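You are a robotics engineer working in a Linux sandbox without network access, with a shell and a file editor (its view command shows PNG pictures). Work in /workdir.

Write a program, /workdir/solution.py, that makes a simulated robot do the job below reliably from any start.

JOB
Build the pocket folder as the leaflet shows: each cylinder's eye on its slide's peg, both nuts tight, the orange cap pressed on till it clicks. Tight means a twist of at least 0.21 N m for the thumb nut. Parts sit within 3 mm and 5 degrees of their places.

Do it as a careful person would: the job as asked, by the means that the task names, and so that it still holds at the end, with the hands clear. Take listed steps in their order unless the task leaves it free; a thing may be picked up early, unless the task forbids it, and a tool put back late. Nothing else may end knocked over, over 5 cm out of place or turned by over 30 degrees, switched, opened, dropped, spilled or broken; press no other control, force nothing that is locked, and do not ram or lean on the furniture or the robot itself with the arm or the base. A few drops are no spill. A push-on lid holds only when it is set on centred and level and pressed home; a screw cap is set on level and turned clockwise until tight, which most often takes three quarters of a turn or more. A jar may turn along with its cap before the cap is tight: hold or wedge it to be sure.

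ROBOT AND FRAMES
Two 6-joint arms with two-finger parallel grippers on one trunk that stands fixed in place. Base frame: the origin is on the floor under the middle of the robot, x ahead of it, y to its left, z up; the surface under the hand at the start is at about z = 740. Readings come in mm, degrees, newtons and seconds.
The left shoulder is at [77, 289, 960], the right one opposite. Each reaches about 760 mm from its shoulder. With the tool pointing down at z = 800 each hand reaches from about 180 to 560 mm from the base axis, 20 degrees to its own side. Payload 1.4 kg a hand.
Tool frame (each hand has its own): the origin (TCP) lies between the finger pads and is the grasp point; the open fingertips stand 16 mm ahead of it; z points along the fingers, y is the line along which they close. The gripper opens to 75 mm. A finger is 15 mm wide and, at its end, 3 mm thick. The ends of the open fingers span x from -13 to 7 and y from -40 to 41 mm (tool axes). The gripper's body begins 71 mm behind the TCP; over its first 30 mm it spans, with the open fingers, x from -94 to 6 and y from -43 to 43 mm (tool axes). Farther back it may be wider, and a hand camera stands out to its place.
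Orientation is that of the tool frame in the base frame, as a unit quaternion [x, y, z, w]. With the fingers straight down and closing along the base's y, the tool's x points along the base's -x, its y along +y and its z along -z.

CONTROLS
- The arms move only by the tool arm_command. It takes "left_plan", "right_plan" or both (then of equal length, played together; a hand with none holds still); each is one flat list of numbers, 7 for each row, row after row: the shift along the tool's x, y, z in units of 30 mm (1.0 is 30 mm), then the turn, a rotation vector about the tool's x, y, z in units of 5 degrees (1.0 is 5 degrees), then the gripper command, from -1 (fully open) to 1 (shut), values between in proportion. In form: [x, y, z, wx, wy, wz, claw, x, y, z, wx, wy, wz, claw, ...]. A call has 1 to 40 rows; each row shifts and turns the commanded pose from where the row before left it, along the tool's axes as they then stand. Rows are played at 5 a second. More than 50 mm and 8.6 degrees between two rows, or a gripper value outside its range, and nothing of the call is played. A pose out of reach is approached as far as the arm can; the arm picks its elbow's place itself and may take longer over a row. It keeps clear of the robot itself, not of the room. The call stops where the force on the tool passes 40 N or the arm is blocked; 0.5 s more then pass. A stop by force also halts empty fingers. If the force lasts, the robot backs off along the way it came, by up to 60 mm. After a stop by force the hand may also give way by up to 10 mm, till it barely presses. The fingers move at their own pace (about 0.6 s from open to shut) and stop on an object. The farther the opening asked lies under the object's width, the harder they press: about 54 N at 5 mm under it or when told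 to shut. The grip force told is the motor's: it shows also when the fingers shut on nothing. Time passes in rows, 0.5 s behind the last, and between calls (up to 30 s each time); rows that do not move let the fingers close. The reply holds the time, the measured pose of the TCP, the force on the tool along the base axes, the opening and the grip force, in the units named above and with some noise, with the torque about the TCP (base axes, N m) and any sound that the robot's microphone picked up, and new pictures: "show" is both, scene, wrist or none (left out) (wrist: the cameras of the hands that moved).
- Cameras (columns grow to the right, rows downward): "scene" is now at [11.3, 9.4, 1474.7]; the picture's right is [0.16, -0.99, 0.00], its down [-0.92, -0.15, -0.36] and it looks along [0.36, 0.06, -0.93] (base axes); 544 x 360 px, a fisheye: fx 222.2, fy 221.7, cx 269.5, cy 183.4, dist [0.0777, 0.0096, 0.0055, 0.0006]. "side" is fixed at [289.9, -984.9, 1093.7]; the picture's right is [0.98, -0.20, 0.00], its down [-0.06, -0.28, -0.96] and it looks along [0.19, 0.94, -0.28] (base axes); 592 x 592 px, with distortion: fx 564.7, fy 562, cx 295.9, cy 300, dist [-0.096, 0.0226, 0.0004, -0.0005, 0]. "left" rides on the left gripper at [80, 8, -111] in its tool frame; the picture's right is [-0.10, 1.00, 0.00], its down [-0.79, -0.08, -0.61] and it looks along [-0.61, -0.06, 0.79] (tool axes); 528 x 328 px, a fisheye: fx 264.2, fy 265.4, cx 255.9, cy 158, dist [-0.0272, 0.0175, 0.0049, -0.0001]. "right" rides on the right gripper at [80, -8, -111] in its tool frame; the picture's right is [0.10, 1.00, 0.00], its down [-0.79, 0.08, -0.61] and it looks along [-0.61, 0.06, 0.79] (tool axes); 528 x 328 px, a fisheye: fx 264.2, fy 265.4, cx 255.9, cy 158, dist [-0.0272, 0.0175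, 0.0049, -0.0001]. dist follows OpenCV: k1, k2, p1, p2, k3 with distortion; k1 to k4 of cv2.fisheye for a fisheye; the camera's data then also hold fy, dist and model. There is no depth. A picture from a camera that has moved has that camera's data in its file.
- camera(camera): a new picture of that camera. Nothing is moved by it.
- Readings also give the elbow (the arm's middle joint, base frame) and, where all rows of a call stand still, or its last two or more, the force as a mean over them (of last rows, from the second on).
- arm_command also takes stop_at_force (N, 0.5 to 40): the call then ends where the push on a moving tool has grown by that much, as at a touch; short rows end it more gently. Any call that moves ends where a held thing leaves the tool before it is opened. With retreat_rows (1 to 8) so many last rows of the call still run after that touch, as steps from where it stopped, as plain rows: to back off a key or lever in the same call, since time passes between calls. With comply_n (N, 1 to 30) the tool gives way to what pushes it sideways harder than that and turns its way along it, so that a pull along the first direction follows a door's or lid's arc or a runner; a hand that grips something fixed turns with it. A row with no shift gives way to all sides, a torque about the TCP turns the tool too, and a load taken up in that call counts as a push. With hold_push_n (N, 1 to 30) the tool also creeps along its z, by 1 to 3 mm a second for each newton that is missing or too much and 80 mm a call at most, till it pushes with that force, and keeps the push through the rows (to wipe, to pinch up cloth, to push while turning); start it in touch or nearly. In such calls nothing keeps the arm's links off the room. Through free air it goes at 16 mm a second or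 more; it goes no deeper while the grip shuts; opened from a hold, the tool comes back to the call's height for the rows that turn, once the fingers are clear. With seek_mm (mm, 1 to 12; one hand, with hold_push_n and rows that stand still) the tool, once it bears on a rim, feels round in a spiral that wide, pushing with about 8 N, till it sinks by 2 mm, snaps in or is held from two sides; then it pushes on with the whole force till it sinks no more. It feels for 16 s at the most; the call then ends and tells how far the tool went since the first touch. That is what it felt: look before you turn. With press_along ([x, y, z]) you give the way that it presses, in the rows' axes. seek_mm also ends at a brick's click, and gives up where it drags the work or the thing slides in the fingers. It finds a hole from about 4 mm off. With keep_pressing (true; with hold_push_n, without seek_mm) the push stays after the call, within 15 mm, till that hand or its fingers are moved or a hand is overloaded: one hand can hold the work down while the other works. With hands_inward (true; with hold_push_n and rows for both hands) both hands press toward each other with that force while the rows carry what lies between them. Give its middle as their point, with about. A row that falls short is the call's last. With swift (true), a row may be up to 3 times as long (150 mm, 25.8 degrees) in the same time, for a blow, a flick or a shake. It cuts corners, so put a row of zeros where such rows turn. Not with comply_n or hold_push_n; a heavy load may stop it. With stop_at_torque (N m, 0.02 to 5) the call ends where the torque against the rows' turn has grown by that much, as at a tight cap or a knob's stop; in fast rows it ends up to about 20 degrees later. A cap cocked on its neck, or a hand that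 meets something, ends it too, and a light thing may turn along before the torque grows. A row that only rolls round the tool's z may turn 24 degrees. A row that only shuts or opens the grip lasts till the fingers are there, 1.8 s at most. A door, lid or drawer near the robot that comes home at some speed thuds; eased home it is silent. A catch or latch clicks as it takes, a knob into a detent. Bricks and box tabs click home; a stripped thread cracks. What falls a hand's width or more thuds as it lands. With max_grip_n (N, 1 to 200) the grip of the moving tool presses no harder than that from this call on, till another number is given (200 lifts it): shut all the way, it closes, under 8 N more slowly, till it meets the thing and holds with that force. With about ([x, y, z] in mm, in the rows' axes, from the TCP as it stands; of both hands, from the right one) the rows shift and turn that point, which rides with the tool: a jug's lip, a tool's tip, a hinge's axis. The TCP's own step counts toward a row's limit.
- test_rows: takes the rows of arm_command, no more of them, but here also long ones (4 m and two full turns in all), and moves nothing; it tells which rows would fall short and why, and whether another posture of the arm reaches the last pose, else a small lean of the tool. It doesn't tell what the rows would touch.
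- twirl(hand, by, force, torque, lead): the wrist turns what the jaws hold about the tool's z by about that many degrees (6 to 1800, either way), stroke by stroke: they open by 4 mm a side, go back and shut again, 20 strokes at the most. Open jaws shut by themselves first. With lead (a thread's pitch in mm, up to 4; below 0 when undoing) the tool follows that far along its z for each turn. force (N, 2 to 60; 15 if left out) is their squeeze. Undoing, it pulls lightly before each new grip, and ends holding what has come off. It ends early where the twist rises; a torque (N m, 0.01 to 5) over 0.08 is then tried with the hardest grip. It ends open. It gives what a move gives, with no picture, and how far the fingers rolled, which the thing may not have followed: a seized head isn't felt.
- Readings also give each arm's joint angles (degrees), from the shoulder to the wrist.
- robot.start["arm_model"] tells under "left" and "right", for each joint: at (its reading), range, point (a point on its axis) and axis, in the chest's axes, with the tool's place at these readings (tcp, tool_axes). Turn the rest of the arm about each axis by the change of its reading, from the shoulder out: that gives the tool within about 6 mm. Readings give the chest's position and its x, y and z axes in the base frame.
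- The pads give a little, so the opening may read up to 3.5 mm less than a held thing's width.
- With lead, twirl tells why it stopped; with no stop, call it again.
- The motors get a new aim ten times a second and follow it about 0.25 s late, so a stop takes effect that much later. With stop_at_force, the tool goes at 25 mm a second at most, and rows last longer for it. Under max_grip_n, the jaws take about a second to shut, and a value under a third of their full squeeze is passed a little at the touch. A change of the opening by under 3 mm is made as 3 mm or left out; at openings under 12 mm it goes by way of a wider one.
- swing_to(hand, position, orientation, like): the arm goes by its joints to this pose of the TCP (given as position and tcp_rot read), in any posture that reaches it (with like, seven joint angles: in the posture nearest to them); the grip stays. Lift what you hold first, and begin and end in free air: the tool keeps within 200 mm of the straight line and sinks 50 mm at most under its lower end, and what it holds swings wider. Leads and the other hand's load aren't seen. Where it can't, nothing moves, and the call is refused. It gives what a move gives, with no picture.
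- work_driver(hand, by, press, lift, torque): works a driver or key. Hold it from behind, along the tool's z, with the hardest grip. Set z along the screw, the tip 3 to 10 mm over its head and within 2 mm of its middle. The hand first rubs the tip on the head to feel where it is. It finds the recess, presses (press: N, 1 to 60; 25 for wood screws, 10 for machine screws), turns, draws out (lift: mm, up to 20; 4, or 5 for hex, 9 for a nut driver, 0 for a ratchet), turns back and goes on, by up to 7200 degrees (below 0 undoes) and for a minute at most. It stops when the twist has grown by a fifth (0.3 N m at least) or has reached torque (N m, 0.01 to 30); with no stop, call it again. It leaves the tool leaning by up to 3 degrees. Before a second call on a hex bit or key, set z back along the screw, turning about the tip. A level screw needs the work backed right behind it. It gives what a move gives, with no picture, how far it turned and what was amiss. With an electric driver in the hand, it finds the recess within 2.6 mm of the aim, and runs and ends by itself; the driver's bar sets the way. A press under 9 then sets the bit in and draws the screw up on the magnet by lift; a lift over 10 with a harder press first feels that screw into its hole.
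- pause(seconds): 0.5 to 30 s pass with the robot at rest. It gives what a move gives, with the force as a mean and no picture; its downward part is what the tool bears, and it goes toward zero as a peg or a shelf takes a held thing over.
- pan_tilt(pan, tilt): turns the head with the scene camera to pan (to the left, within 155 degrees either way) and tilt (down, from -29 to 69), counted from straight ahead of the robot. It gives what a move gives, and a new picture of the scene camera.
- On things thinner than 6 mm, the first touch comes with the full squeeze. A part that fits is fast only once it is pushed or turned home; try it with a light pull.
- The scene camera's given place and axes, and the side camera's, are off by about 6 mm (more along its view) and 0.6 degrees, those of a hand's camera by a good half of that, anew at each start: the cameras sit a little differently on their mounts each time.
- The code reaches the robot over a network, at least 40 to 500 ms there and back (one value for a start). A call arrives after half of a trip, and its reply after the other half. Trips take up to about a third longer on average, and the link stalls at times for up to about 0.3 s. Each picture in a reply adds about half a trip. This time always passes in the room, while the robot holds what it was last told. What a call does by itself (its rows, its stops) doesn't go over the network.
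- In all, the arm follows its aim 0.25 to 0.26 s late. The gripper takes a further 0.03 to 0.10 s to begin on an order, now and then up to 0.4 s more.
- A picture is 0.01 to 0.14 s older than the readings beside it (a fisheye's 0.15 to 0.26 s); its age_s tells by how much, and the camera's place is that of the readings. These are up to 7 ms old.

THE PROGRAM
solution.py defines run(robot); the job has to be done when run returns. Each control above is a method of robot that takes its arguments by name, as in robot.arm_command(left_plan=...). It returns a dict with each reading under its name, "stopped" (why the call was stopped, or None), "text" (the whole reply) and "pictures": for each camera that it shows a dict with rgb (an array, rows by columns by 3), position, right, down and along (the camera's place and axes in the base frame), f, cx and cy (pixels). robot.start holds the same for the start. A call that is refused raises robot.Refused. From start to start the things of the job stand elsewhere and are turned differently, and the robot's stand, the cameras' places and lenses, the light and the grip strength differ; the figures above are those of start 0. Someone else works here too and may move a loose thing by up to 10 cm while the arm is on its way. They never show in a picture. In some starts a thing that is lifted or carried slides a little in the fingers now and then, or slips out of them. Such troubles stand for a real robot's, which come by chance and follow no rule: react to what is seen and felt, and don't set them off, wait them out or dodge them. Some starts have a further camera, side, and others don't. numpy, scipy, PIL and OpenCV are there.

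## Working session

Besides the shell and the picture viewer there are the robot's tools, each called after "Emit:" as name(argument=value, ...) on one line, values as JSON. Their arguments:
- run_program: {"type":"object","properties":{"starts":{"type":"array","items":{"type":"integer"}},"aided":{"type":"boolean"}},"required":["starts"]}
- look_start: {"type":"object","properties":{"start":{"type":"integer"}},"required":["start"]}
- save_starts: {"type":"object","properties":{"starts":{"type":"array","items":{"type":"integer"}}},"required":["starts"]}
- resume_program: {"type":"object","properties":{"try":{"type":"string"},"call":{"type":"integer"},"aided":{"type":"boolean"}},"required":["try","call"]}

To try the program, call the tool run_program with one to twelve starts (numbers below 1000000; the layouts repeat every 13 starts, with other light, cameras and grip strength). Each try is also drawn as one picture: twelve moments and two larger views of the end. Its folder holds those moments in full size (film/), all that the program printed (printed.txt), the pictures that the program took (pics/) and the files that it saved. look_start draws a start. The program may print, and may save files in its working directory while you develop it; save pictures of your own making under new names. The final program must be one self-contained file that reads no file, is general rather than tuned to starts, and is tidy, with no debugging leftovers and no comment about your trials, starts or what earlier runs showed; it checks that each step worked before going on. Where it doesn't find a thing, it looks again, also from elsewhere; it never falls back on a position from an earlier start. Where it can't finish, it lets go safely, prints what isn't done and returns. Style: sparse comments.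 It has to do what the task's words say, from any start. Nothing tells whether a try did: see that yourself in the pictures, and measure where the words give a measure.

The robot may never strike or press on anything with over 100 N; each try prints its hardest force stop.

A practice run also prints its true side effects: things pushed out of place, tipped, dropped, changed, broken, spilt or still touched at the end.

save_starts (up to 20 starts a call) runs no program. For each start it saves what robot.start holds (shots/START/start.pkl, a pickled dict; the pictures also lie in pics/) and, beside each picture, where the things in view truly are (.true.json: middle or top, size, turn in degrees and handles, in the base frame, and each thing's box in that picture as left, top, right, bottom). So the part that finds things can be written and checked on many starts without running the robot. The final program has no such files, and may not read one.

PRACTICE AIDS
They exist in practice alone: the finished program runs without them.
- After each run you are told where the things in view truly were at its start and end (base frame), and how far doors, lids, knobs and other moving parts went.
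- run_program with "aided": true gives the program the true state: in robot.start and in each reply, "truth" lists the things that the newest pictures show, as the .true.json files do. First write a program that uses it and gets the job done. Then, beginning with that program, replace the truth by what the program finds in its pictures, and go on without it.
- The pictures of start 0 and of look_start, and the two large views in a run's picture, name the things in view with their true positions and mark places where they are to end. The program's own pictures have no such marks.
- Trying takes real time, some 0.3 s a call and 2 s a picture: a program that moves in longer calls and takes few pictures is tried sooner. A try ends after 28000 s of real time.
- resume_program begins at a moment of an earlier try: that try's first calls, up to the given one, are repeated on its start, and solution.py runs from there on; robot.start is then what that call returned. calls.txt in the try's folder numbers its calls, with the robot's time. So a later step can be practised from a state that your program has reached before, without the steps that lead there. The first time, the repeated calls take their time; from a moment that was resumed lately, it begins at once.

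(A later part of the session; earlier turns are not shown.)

```bash
cd /workdir; grep -v "poise" runs/026_start8/dbg.txt | awk '/CHECKPOINT 225/{f=1} f' | grep -E "PLAN|touch|lined|sink|SEATED|Trying" | cut -c1-200 | head -100
```

```text
PLAN short slide [508.6  263.71 752.1 ] 9.1 left False 0.0 42.3 [ 10.  57.  71.  50.  91. -29.] [ 25.  25. 131.  23.  91.  71.]
PLAN short slide [303.75 161.11 752.1 ] 2.2 right True 20.0 42.3 [64. 55. 72. 32. 96. 13.] [ 26.  63.  55.  46.  79. -38.]
 lined 0.49 [ 2.2   2.35  9.2   0.69 -0.67 -0.12]
 touch 0j [-2.15 -1.02  4.09  0.05  0.08 -0.21] [-9.1, -5.0, 6.2]
 touch 0j [-1.96 -0.91  3.87 -0.24  0.92  0.04] [1.2, 0.4, 5.9]
 touch 0j [-1.95 -0.52  3.24 -0.23  2.18  0.37] [-0.8, -0.8, 6.1]
 touch 0j [-1.81 -0.74  2.83 -0.48  3.78  0.42] [-5.2, -2.6, 6.0]
 lined 0.74 [ 2.75  2.43  9.29  0.92 -0.78 -0.04]
 lined 0.6 [ 2.3   2.13  7.63  0.77 -0.56 -0.11]
 touch 0j [-1.77 -0.78  4.    0.11  0.15 -0.15] [1.1, -0.1, 5.3]
 touch 0j [-1.54 -0.71  4.06 -0.4   0.84  0.2 ] [-2.7, -1.6, 5.4]
 touch 0j [-1.57 -0.72  3.66 -0.65  2.03  0.16] [-3.1, -2.8, 6.0]
 touch 0j [-1.4  -0.85  3.36 -0.89  3.49  0.33] [-7.7, -3.9, 5.8]
 lined 1.0 [ 2.86  2.44  8.18  0.79 -0.95  0.01]
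 lined 0.39 [ 1.61  2.58  7.31  0.6  -0.4  -0.14]
 touch 0j [-2.33 -0.6   4.17 -0.18  0.23 -0.2 ] [2.0, 0.1, 5.8]
 touch 0j [-2.22 -0.46  3.89 -0.36  0.98  0.09] [5.8, 2.0, 7.6]
 touch 0j [-2.19 -0.64  3.67 -0.62  2.21  0.19] [2.0, 1.2, 5.6]
 touch 0j [-2.14 -0.54  2.99 -0.83  3.58  0.33] [-2.4, -0.3, 5.4]
 lined 0.62 [ 0.97  0.53  3.61  0.41 -0.32  0.15]
 touch (0.4+0.8j) [-2.03 -0.34  4.28 -0.17  0.21  0.09] [-4.5, -3.1, 5.1]
 touch (0.4+0.8j) [-2.02 -0.5   4.31 -0.75  0.85  0.06] [0.1, -0.7, 5.6]
 touch (0.4+0.8j) [-2.08 -0.46  4.06 -1.25  1.99 -0.15] [-3.2, -2.7, 4.4]
 touch (0.4+0.8j) [-2.15 -0.21  3.47 -1.47  3.33 -0.08] [-11.2, -5.1, 5.7]
 lined 0.45 [ 2.24  2.24  8.32  0.54 -0.6   0.1 ]
 touch (-0.8-0.5j) [-2.01 -0.95  4.25 -0.14  0.08  0.1 ] [3.4, 1.3, 6.8]
 touch (-0.8-0.5j) [-1.91 -0.87  4.27 -0.6   0.72  0.37] [-0.9, -0.5, 5.7]
 touch (-0.8-0.5j) [-1.7  -0.75  3.94 -0.96  1.82  0.65] [-0.2, -0.2, 5.0]
 touch (-0.8-0.5j) [-1.62 -0.9   3.64 -1.36  2.89  0.69] [-5.1, -2.9, 6.5]
 lined 0.99 [ 3.3   3.48 10.54  1.19 -0.79 -0.01]
 lined 0.39 [ 1.48  2.58  8.1   0.69 -0.64  0.07]
 touch (0.7-0.2j) [-1.69 -0.24  4.18  0.04  0.27  0.11] [-9.2, -5.1, 5.8]
 touch (0.7-0.2j) [-1.67 -0.41  3.83 -0.09  1.31  0.08] [1.6, -0.9, 6.8]
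 touch (0.7-0.2j) [-1.59 -0.39  3.77 -0.87  2.15  0.18] [-6.4, -3.1, 4.6]
 touch (0.7-0.2j) [-1.49 -0.47  3.31 -1.15  3.68  0.31] [-1.4, -0.1, 5.4]
 lined 0.47 [ 1.46  1.22  4.65  0.35 -0.43 -0.08]
 touch (-0.3+1.1j) [-2.55 -0.32  4.36 -0.38  0.11 -0.1 ] [-1.7, -1.8, 5.8]
 touch (-0.3+1.1j) [-2.38 -0.33  4.46 -0.97  0.59 -0.13] [0.0, -0.6, 4.9]
 touch (-0.3+1.1j) [-2.38 -0.19  3.97 -1.29  1.79 -0.15] [-1.5, -1.0, 4.9]
 touch (-0.3+1.1j) [-2.23 -0.1   3.26 -1.62  3.37 -0.01] [-9.9, -4.9, 5.4]
 lined 0.64 [ 3.11  4.24 12.49  1.21 -1.01  0.1 ]
 touch (-0.5-1.5j) [-1.56 -0.87  4.    0.09  0.04  0.14] [-4.8, -3.8, 4.9]
 touch (-0.5-1.5j) [-1.33 -0.75  3.97 -0.34  0.86  0.7 ] [-2.7, -1.1, 5.0]
 touch (-0.5-1.5j) [-1.08 -0.7   3.65 -0.76  2.33  1.19] [-11.4, -5.3, 5.7]
 touch (-0.5-1.5j) [-1.   -0.84  3.1  -1.06  3.85  1.36] [-3.2, -1.6, 4.8]
 lined 0.5 [ 1.75  2.34  6.48  0.6  -0.48 -0.22]
 touch (1.2+1.1j) [-0.4   2.59  6.81  0.11 -0.07 -0.13] [-8.3, -5.0, 6.4]
 lined 0.92 [ 1.62  1.15  6.12  0.49 -0.47 -0.41]
 lined 0.72 [ 2.06  1.61  6.93  0.77 -0.49 -0.08]
 touch (-1.3+0j) [-2.9  -0.76  3.99  0.06  0.18 -0.28] [-2.9, -2.3, 4.9]
 touch (-1.3+0j) [-2.74 -0.66  3.8  -0.38  1.06  0.02] [-3.8, -1.9, 5.7]
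 touch (-1.3+0j) [-2.61 -0.41  3.38 -0.79  2.35  0.19] [-5.7, -1.7, 5.8]
 touch (-1.3+0j) [-2.4  -0.35  2.96 -1.23  3.88  0.4 ] [-9.6, -4.0, 5.6]
 lined 0.22 [ 2.33  3.05  9.76  0.88 -0.82  0.15]
 touch (0.6-1.4j) [-1.43 -1.16  1.33 -0.29  0.45  0.24] [0.2, -0.3, 5.9]
 touch (0.6-1.4j) [-1.35 -1.26  1.49 -0.76  0.86  0.16] [-4.4, -2.4, 5.7]
 touch (0.6-1.4j) [-1.28 -0.95  1.61 -1.28  1.17  0.17] [2.1, 0.9, 7.6]
 touch (0.6-1.4j) [-1.11 -1.08  2.25 -2.12  1.74  0.04] [-3.9, -2.7, 5.9]
SEATED short slide True True [-1.39 -0.45  1.21 -0.68  1.    0.85] [(535, -63, 764, -25, 0)]
PLAN short slide [415.17 498.72 752.1 ] 8.8 left False 0.0 42.3 [-23.  45.  95.  39.  92. -53.] [-34.  38. 107.  33.  92.  92.]
PLAN short slide [409.52 480.44 752.1 ] 2.6 left True 30.0 42.3 [-34.  37. 109.  30.  62. -87.] [ 28.  58.  68.  28.  74. -36.]
Trying again: dropped on purpose.
PLAN short slide [557.98  29.4  768.44] 7.7 left False 30.0 42.3 [ 28.  58.  67.  26.  74. -36.] [ 15.  58.  69.  54. 121.  92.]
PLAN short slide [549.6  239.87 752.1 ] 2.6 left True 30.0 42.3 [ 15.  58.  68.  55. 121.  92.] [ 28.  58.  68.  28.  74. -36.]
 lined 0.18 [ 1.67 -2.41  8.24 -1.17 -0.19 -0.4 ]
 touch (-0+0j) [-2.14 -0.73  3.95 -0.64  0.48 -0.51] [-3.2, 1.7, 6.0]
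 touch (-0+0j) [-2.08 -0.95  3.72 -0.24  1.59 -0.88] [-0.3, 0.0, 5.0]
 touch (-0+0j) [-2.08 -0.62  3.12 -0.08  3.17 -1.32] [-0.6, 0.6, 6.5]
 touch (-0+0j) [-2.03 -0.29  2.36 -0.09  4.94 -1.32] [-5.8, 1.9, 5.8]
SEATED short slide True True [-1.5   0.77  2.42 -0.59  2.7  -0.57] [(535, 23, 766, 24, 3)]
Trying again: the short slide is not home.
PLAN short slide [545.92  32.66 766.5 ] 7.7 left False 30.0 42.3 [ 27.  58.  66.  30.  71. -36.] [ 14.  46.  92.  20. 115.  46.]
PLAN short slide [554.32 239.28 752.1 ] 2.6 left True 30.0 42.3 [ 14.  47.  91.  21. 115.  46.] [ 28.  58.  68.  28.  74. -36.]
 lined 0.37 [ 1.34 -2.1   7.89 -0.7  -0.21 -0.09]
 touch (-0+0j) [-2.64 -0.22  4.26  0.09  0.35 -0.29] [-0.2, 0.2, 5.2]
 touch (-0+0j) [-2.44 -0.68  3.93  0.4   1.04 -0.77] [0.2, 0.5, 6.0]
 touch (-0+0j) [-2.34 -0.34  3.7   0.67  2.27 -0.99] [-2.4, 1.1, 5.1]
 touch (-0+0j) [-2.13 -0.94  2.74  0.48  3.95 -1.44] [-6.5, 3.0, 5.9]
 lined 0.3 [ 1.74 -2.39  8.94 -0.76 -0.48 -0.35]
 touch (-0+0j) [-2.21 -0.24  4.36 -0.05  0.22 -0.43] [-2.3, 0.5, 5.8]
 touch (-0+0j) [-1.88 -0.39  4.27  0.45  1.08 -0.94] [-1.0, 0.2, 5.5]
 touch (-0+0j) [-1.77 -0.28  3.62  0.5   2.72 -1.37] [-3.4, 1.5, 5.2]
 touch (-0+0j) [-1.65 -0.39  2.81  0.44  4.33 -1.42] [-5.1, 1.8, 4.9]
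 lined 0.69 [ 1.68 -3.17  8.59 -0.78 -0.73 -0.12]
 touch (-0+0j) [-2.31  0.2   4.74  0.18  0.03 -0.03] [-8.5, 5.0, 6.4]
 touch (-0+0j) [-2.   -0.35  4.26  0.34  1.1  -0.66] [-0.9, 0.1, 6.0]
 touch (-0+0j) [-1.94 -0.61  3.37  0.17  2.93 -1.22] [-1.9, 0.2, 5.9]
 touch (-0+0j) [-1.81 -0.43  2.35  0.09  5.02 -1.29] [-5.9, 3.1, 5.6]
SEATED short slide True True [-0.13  0.21  0.31 -0.68 -0.19  0.71] [(535, 24, 764, 26, 0)]
PLAN cylinder [ 488.61 -393.01  756.85] 1.4 right True 0.0 29.6 [-16.  51.  83.  46.  92.  47.] [ 25.  44.  92.  44.  92. -65.]
Trying again: dropped on purpose.
PLAN cylinder [ 376.98 -209.31  756.85] 1.1 right True 0.0 29.6 [ 18.  33. 116.  31.  92. -13.] [ 26.  44.  91.  44.  92. -65.]
 lined 0.75 [-2.15  3.43 10.07  1.08  0.74  0.13]
 lined 0.41 [-2.31  4.78 11.    1.47  0.7  -0.2 ]
 sink [ 1.36 -1.89 12.25 -0.67 -0.49 -0.26]
 touch (-0+0j) [ 0.43  0.57  0.75  0.19 -0.01 -0.01] [-2.4, -2.2, 6.7]
SEATED cylinder True True [ 0.63  0.54  0.72  0.19 -0.31 -0.05] [(441, -158, 769, -91, 0)]
PLAN cylinder [ 267.61 -164.25  756.85] 6.1 left True 15.0 29.6 [69. 69. 43. 50. 93.  5.] [ 24.  43.  93.  49. 105. 111.]
 lined 0.42 [-1.42 -3.81  8.39 -0.89  0.16  0.05]
 sink [ 1.43  1.39 14.04  0.81 -0.62  0.18]
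```

```bash
cd /workdir; for r in 026_start0 026_start7 025_start2 025_start4; do echo == $r; grep -E "PLAN|touch|SEATED|Trying" runs/$r/dbg.txt | awk '/PLAN.*slide/{f=1} /PLAN cyl/{f=0} f' | cut -c1-150 | grep -v "False" | grep -v Trying; done | head -120
```

```text
== 026_start0
PLAN long slide [304.78  -0.35 752.1 ] 1.4 right True 5.0 42.3 [ 48.  35. 110.  32.  94.  95.] [22. 58. 65. 50. 91. 19.]
SEATED long slide True True [-11.98   0.35   2.16   0.52   4.08   0.48] [(490, -100, 766, -89, 4)]
PLAN long slide [ 373.57 -199.75  752.1 ] 1.1 right True 5.0 42.3 [ 23.  29. 123.  25.  84. -80.] [22. 57. 66. 50. 91. 19.]
 touch 0j [-0.84  0.04  0.37 -0.01 -0.2   0.18] [-0.4, -0.6, 5.0]
SEATED long slide True True [-0.66  0.17 -0.44  0.3  -0.31 -0.43] [(491, -109, 764, -90, 0)]
PLAN long slide [551.38 361.33 752.1 ] 1.4 left True 15.0 42.3 [ -7.  60.  63.  51.  77. -57.] [27. 57. 66. 46. 96. 24.]
SEATED long slide True True [-3.18 -0.71  0.97 -1.07  0.    2.01] [(491, 61, 766, 91, 4)]
PLAN long slide [372.15 161.06 752.1 ] 1.4 left True 15.0 42.3 [ 24.  33. 115.  31.  75. -77.] [27. 57. 66. 46. 96. 24.]
 touch (-0+0j) [-1.57 -0.04  3.68  0.24  0.47 -0.13] [-3.0, 2.3, 5.2]
 touch (-0+0j) [-1.53 -0.01  3.44  0.23  1.2  -0.15] [-0.5, 0.7, 4.5]
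 touch (-0+0j) [ 0.49  0.34  0.61  0.18  1.51 -0.47] [-3.4, 1.9, 5.5]
SEATED long slide True True [ 0.71  0.33  0.23  0.22  0.89 -0.28] [(491, 71, 764, 90, 0)]
PLAN short slide [356.67  67.94 752.1 ] 7.2 right True 30.0 21.5 [  46.   58.   67.   61.   60. -112.] [ 29.  67.  47.  45. 113.  47.]
SEATED short slide True True [ 0.68 -0.39  0.11 -0.29 -0.54 -0.57] []
PLAN short slide [374.18 200.28 752.1 ] 5.4 right True 35.0 21.5 [ 57.  58.  70.  15.  76. -23.] [33. 64. 56. 21. 93.  2.]
 touch (-0+0j) [-1.72  0.12  2.5   0.55  0.17 -0.33] [3.5, 2.3, 6.6]
 touch (-0+0j) [-1.89  0.24  2.11  0.49  1.37 -0.28] [1.3, 0.8, 5.6]
 touch (-0+0j) [ 0.44  0.34  1.49  0.39  2.27 -0.04] [-2.1, -2.0, 6.8]
SEATED short slide True True [ 0.28  0.35 -0.05  0.17 -0.74 -0.44] [(585, 24, 764, 25, 0)]
== 026_start7
PLAN long slide [443.92 312.97 752.1 ] 1.2 left True 10.0 42.3 [ -5.  41. 101.  40. 102.  80.] [22. 57. 67. 49. 95. 19.]
PLAN long slide [403.3  470.26 752.1 ] 3.4 left True 35.0 42.3 [-27.  29. 130. -11.  87.  -9.] [ 45.  63.  59.  34. 115.  37.]
 touch 0j [-1.83  0.06  3.37  0.35  0.16 -0.34] [-1.2, 2.1, 6.3]
 touch 0j [-1.82  0.11  2.94  0.31  1.01 -0.33] [-0.1, 0.2, 5.5]
 touch 0j [-1.79  0.07  2.34  0.24  2.3  -0.16] [-0.4, 0.0, 6.0]
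 touch 0j [-1.48  0.54  1.67  0.23  3.48  0.2 ] [-2.8, 3.8, 5.1]
SEATED long slide True True [-0.28 -0.51  0.56  0.41 -0.03 -0.19] [(491, -60, 764, -90, 0)]
PLAN long slide [339.71  79.83 752.1 ] 1.2 left True 10.0 42.3 [ 36.  36. 110.  27.  91.  -7.] [22. 57. 68. 49. 96. 19.]
SEATED long slide True True [-10.87  -7.62   5.61   0.39  -4.19  -2.6 ] [(498, 108, 770, 88, 6)]
PLAN long slide [339.9  78.6 752.1] 1.2 left True 10.0 42.3 [ 37.  36. 109.  28.  88. -26.] [22. 57. 68. 49. 96. 19.]
 touch -0j [-1.51  0.01  0.3   0.17  0.04  0.21] [-5.4, 3.0, 6.0]
 touch -0j [-1.51  0.13  0.15 -0.14  0.25  0.15] [-1.7, 0.9, 5.9]
 touch -0j [-0.75 -0.79 -0.35 -0.81  0.29 -0.11] [-1.0, 0.1, 5.7]
SEATED long slide True True [-0.25 -0.33 -0.28 -0.46 -0.41 -0.15] [(491, 120, 764, 90, 0)]
PLAN short slide [554.68 549.24 752.1 ] 4.1 left True 35.0 42.3 [-24.  59.  72.  20. 107.  20.] [ 19.  67.  51.  38.  68. -42.]
PLAN short slide [624.84 246.06 752.1 ] 4.1 left True 35.0 42.3 [  3.  61.  68.  20.  82. -17.] [ 19.  67.  51.  38.  68. -42.]
PLAN short slide [275.17 255.7  752.1 ] 4.8 left True 35.0 42.3 [ -7.  18. 145.  22.  57. -94.] [ 19.  67.  51.  38.  68. -42.]
 touch (-0+0j) [-2.11  0.03  3.69 -0.52  0.67  0.58] [-5.3, 1.4, 6.9]
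 touch (-0+0j) [-2.07 -0.1   3.15 -0.55  1.7   0.75] [-6.4, 1.7, 6.0]
 touch (-0+0j) [-2.02 -0.33  2.15 -0.78  3.41  0.74] [-12.0, 3.6, 6.3]
 touch (-0+0j) [-0.17 -0.39  2.31 -0.09  4.04  0.33] [4.9, -1.3, 8.5]
SEATED short slide True True [-0.14  1.    0.94 -0.51 -0.09  0.18] [(585, 74, 764, 25, 0)]
PLAN short slide [338.14 160.85 752.1 ] 6.0 right True 35.0 42.3 [58. 54. 81. 11. 84. -7.] [ 25.  71.  43.  38.  70. -31.]
SEATED short slide True True [ 7.9   0.64  5.19  0.7  10.49 -2.78] [(594, -17, 769, -29, 10)]
PLAN short slide [ 520.24 -240.47  752.1 ] 5.6 right True 35.0 42.3 [ 13.  41. 106.   3. 110.  32.] [ 25.  71.  43.  38.  70. -31.]
 touch 0j [-1.79  0.87  3.32  0.68  0.87 -0.4 ] [-7.1, -3.8, 5.5]
 touch 0j [-1.81  1.03  3.04  0.39  2.05 -0.47] [1.2, 1.2, 5.8]
 touch 0j [-1.75  1.25  1.87  0.77  4.   -0.38] [2.0, -0.1, 4.9]
 touch 0j [-1.46  1.19  1.97  0.35  4.85 -0.16] [0.6, 0.5, 5.6]
SEATED short slide True True [-1.16 -0.2   2.18  0.27  3.44  0.17] [(585, -13, 766, -25, 3)]
== 025_start2
PLAN long slide [443.08 147.87 752.1 ] 1.6 left True 10.0 42.3 [22. 44. 95. 31. 97. 42.] [40. 61. 59. 50. 96. 40.]
 touch 0 [ 0.29 -0.59 -0.7  -0.39 -0.58  0.25] [-5.1, 3.8, 6.3]
SEATED long slide True True [ 0.5   0.07 -0.13  0.23  1.04  0.08] [(441, -29, 764, 90, 0)]
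PLAN long slide [304.9 120.9 752.1] 1.4 right True 0.0 42.3 [ 65.  60.  65.  53.  89. -85.] [11. 46. 88. 44. 89. 11.]
 touch 0 [-0.88  0.39 -0.55  0.31 -0.51 -0.08] [-2.4, -0.5, 5.2]
SEATED long slide True True [-0.89  0.27 -0.71  0.05  0.05 -0.1 ] [(441, -209, 764, -90, 0)]
PLAN short slide [639.11 369.96 752.1 ] 5.9 left True 35.0 42.3 [-12.  70.  46.  40.  61. -52.] [ 36.  66.  54.  25.  74. -23.]
 touch 0 [-0.76  1.02  3.9  -0.38  0.5  -0.05] [-6.6, 5.7, 5.8]
 touch 0 [-0.45 -1.82  6.69 -0.56 -0.05  0.28] [2.0, -1.0, 6.9]
 touch 0 [-0.58  1.3   1.44  0.52  0.39  0.21] [-9.1, 7.1, 5.0]
SEATED short slide True True [-1.19  1.82  1.81  0.42  1.16 -0.08] [(535, -77, 764, 26, 0)]
PLAN short slide [338.7  120.13 752.1 ] 1.5 right True 10.0 42.3 [54. 60. 62. 55. 99. 85.] [ 17.  60.  60.  51.  82. -47.]
 touch 0 [-1.6  -0.99  1.37 -0.32  0.6   0.01] [-1.4, -1.0, 4.1]
 touch 0 [0.59 1.06 8.18 0.3  0.13 0.17] [-1.6, 0.0, 5.0]
 touch 0 [ 0.07  0.13  7.94 -0.11 -0.47  0.05] [-5.6, -1.9, 5.4]
 touch 0 [ 0.7   2.22  8.58  0.64 -0.41  0.19] [-1.7, -0.8, 6.1]
 touch (0.9+0j) [ 0.39  1.66  8.24 -0.   -0.28 -0.03] [1.1, 0.7, 6.7]
 touch (-0.8+0.5j) [-0.05  0.25  7.69  0.35 -0.36 -0.33] [-1.7, -0.6, 5.5]
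 touch (0.1-0.8j) [ 0.37  0.45  6.67  0.59  0.13 -0.06] [-6.2, -1.4, 6.2]
 touch (0.9+0.7j) [-0.33  1.68  7.23  0.45 -0.7   0.12] [2.3, 0.7, 5.7]
 touch (-1.6-0.2j) [ 0.3  -1.33  7.63  0.19  0.3   0.05] [-3.1, -1.0, 5.1]
 touch (1.5-0.6j) [ 1.5   2.64  6.52  0.62 -0.7  -0.24] [-2.6, -1.3, 5.8]
 touch (-0.5+1.2j) [-1.93 -0.35  1.81  2.29 -0.08 -0.42] [-3.7, -1.4, 5.7]
SEATED short slide True True [-1.69 -0.93  1.86 -0.04 -0.4   0.03] [(534, -163, 764, -26, 0)]
== 025_start4
PLAN long slide [451.72 602.44 752.1 ] 1.2 left True 10.0 42.3 [-39.  62.  60.  50.  98.  35.] [16. 50. 79. 41. 94. 18.]
PLAN long slide [453.69 601.26 752.1 ] 1.2 left True 10.0 42.3 [-38.  62.  60.  50.  98.  34.] [16. 50. 79. 41. 94. 18.]
 touch 0 [-0.29 -0.52 -0.48 -0.54 -0.47  0.05] [-7.2, 3.3, 4.5]
SEATED long slide True True [ 0.01 -0.04 -0.33 -0.32 -0.24 -0.11] [(491, 170, 764, 90, 0)]
PLAN long slide [268.26 119.8  752.1 ] 1.9 right True 20.0 42.3 [ 60.  57.  68.  56.  68. -94.] [34. 60. 62. 43. 98. 28.]
 touch 0 [ 0.14  0.67 -0.12  0.09 -0.27 -0.15] [-1.8, -0.9, 3.7]
SEATED long slide True True [ 0.54 -0.3   0.17 -0.1   1.09  0.02] [(491, -11, 764, -90, 0)]
PLAN short slide [374.   481.35 752.1 ] 3.4 left True 30.0 42.3 [-22.  37. 109.  39. 121. 102.] [ 15.  63.  56.  39.  69. -43.]
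 touch 0 [-1.85  1.3   3.89 -0.55  0.94  0.45] [-2.2, 1.3, 6.3]
 touch 0 [-1.2   1.26  1.49 -0.35  0.23 -0.28] [3.4, -0.3, 7.1]
SEATED short slide True True [-1.36  0.68  0.95 -0.28  0.65 -0.61] [(584, 123, 764, 25, 0)]
PLAN short slide [589.65 358.23 752.1 ] 4.3 left True 30.0 21.5 [ -1.  59.  67.  37. 117.  57.] [27. 63. 57. 29. 92.  4.]
 touch 0 [-1.67 -0.52  2.63 -0.02  0.21 -0.04] [-6.4, 3.6, 6.7]
 touch 0 [-1.54  0.24  2.74 -0.16  0.09 -0.07] [-4.6, 2.1, 5.1]
SEATED short slide True True [-0.37  0.39 -0.31 -0.03 -0.52  0.09] [(584, 38, 764, -25, 0)]
```

```bash
cd /workdir; cp -r src dev/src_026; grep -v "poise" runs/026_start8/dbg.txt | awk '/CHECKPOINT 998/{f=1} f' | grep -v explain | cut -c1-200 | head -30;  grep -v "poise" runs/026_start7/dbg.txt | awk '/CHECKPOINT 777/{f=1} f' | grep -v explain | cut -c1-200 | tail -32
```

```text
CHECKPOINT 998 before sleeve 1700s
   look 266 #1001 1705s r [ 0.   0.2 -0.2  0.1  0.   0. ] pla:0.89/146 nut:0.95/111 nut:0.88/24 sle:0.92/23
 new sleeve [ 480.31 -113.1   765.51] 0.34 99 True []
Trying again: the sleeve is out of reach.
PLAN sleeve [ 480.31 -113.1   765.51] 15.0 right False 50.0 18 [ 32.  34. 127. -25. 117.  23.] [-18.  45. 109.  30.  62.  80.]
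   look 267 #1006 1717s r [ 0.1 -1.  -0.4 -0.1 -0.2 -0. ] pla:0.86/250 nut:0.92/95 nut:0.74/59 sle:0.90/47 sle:0.65/39
 gone sleeve [ 477.06 -119.68  756.16]
   look 268 #1009 1724s r [ 0.1  0.6 -1.1  0.2 -0.  -0.1] pla:0.83/309 nut:0.95/91 nut:0.90/34 sle:0.81/20
   look 269 #1011 1729s r [-0.3  0.  -0.  -0.1  0.1  0.2] pla:0.80/305 sle?:0.52/4
 new sleeve [492.24  77.16 761.94] 0.25 97 True []
   look 270 #1013 1736s r [ 0.  -0.7 -0.2  0.  -0.  -0.2] pla:0.82/323 cap:0.84/110 nut:0.79/14 bar:0.93/38 sle?:0.80/8 sle?:0.46/67
 gone sleeve [492.24  77.16 761.94]
   look 271 #1015 1739s r [-0.5  0.7  0.1 -0.  -0.2  0. ] pla:0.88/140 nut:0.94/113 nut:0.94/70
Trying again: the sleeve is out of reach.
   look 272 #1020 1748s r [ 0.8  0.3  0.1  0.   0.1 -0.1] pla:0.85/319
   look 273 #1022 1752s r [-1.2 -0.8  0.1 -0.3 -0.  -0. ] pla:0.87/269
   look 274 #1024 1758s r [-0.3 -0.  -0.6  0.1  0.  -0. ] pla:0.89/376 nut:0.91/61
   look 275 #1026 1763s r [-0.7 -0.5 -0.  -0.   0.   0. ] pla:0.89/186 nut:0.96/108 sle:0.85/75
Trying again: the sleeve is out of reach.
   look 276 #1031 1772s r [ 0.   0.3 -0.6  0.   0.  -0. ] pla:0.84/143 nut:0.95/110 nut:0.96/71
Trying again: the sleeve is out of reach.
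   look 277 #1036 1782s r [-0.8 -0.6 -0.5  0.  -0.1  0. ] pla:0.90/237 nut:0.96/103 sle:0.94/74
Trying again: the sleeve is out of reach.
   look 278 #1041 1790s r [-0.5 -0.3  0.  -0.   0.1 -0.1] pla:0.93/170 nut:0.96/97 sle:0.85/70
Trying again: the sleeve is out of reach.
   look 279 #1046 1797s r [-0.5 -0.2  0.7 -0.   0.  -0.1] pla:0.80/57 nut:0.95/86 sle:0.79/70
Trying again: the sleeve is out of reach.
Stopped: the sleeve is out of reach. Not done: 1 x sleeve, 1 x bar, 2 x nut, 1 x cap, tightening the nuts.
 down [ 3.15  1.76  0.41 -0.1   0.8   0.22] -2.8176219369460114
   look 214 #804 1476s r [-0.1 -0.5 -0.6  0.1 -0.   0.2] pla:0.64/55 sle:0.91/35
 shut 16.8 [ 3.69  0.04 -1.93 -0.12  0.34  0.3 ]
   look 215 #807 1485s r [-0.2 -0.2 -0.3  0.   0.  -0.2] pla:0.68/201 sle:0.90/35 [-0.3 -0.   0.2 -0.4  1.4  0. ]
PLAN sleeve [ 379.13 -118.41  750.77] 2.1 left True 20.0 18.0 [ 51.  59.  65.  39.  88. -11.] [ 19.  58.  63.  42.  85. -22.]
   look 216 #815 1508s l [-1.3  0.1  0.3 -0.1 -0.2  0.1] pla:0.86/202 nut:0.96/72 cap:0.76/68 sle:0.98/112
   look 217 #818 1513s l [ 1.9 -0.7 -0.3  0.   0.2 -0. ] pla:0.76/206 sle:0.97/123
 down [-2.43  2.34 -2.51 -0.24 -0.37 -0.13] 3.1918320140680407
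   look 218 #821 1516s l [-0.5 -0.2  0.1 -0.  -0.1 -0. ] pla:0.76/196 sle:0.96/84
 shut 16.7 [-0.58 -0.06  0.31 -0.25 -0.06 -0.09]
   look 219 #825 1525s l [ 0.1 -0.2 -0.2 -0.   0.   0.1] pla:0.83/290 sle:0.98/84 [-0.3  0.   0.   0.1  1.   0. ]
DROP sleeve [546.   112.95 809.83] seat [(609, 112, 761, -110, 90)]
   look 220 #834 1536s l [-0.4  0.5 -0.1 -0.  -0.   0.1] pla:0.84/252 sle?:0.20/86
SEATED sleeve False True [0. 0. 0. 0. 0. 0.] []
 gone sleeve [541.99 113.8  762.78]
Trying again: the sleeve is not home.
   look 221 #840 1545s l [ 0.1  0.1  0.3 -0.   0.  -0.1] pla:0.90/345 cap:0.74/26
 new sleeve [605.12  98.43 762.78] 0.73 93 True []
   look 222 #842 1550s l [ 0.3  0.1 -0.5  0.  -0.2  0.1] pla:0.80/285 cap?:0.73/5 sle:0.95/77
Trying again: the sleeve is out of reach.
   look 223 #847 1560s l [ 0.7 -0.3 -0.2  0.   0.1  0. ] pla:0.84/324 sle:0.94/79
Trying again: the sleeve is out of reach.
   look 224 #852 1569s l [-1.4  0.3 -0.3 -0.1 -0.3  0.2] pla:0.84/274 cap:0.80/55 sle:0.95/91
Trying again: the sleeve is out of reach.
   look 225 #857 1578s l [ 0.1  0.1  0.1 -0.1  0.1 -0.1] pla:0.83/292 sle:0.92/33
Trying again: the sleeve is out of reach.
   look 226 #862 1587s l [ 0.3  0.  -0.3  0.  -0.3  0.1] pla:0.87/235 cap:0.80/50 sle:0.95/93
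 new cylinder [893.58 679.92 756.85] 0.26 0 False []
Trying again: the sleeve is out of reach.
   look 227 #867 1596s l [ 0.2  0.   0.1 -0.1  0.   0.1] pla:0.86/409 cap:0.81/30 sle:0.94/47
Trying again: the sleeve is out of reach.
Stopped: the sleeve is out of reach. Not done: 1 x sleeve, 1 x bar, 2 x nut, 1 x cap, tightening the nuts.
```

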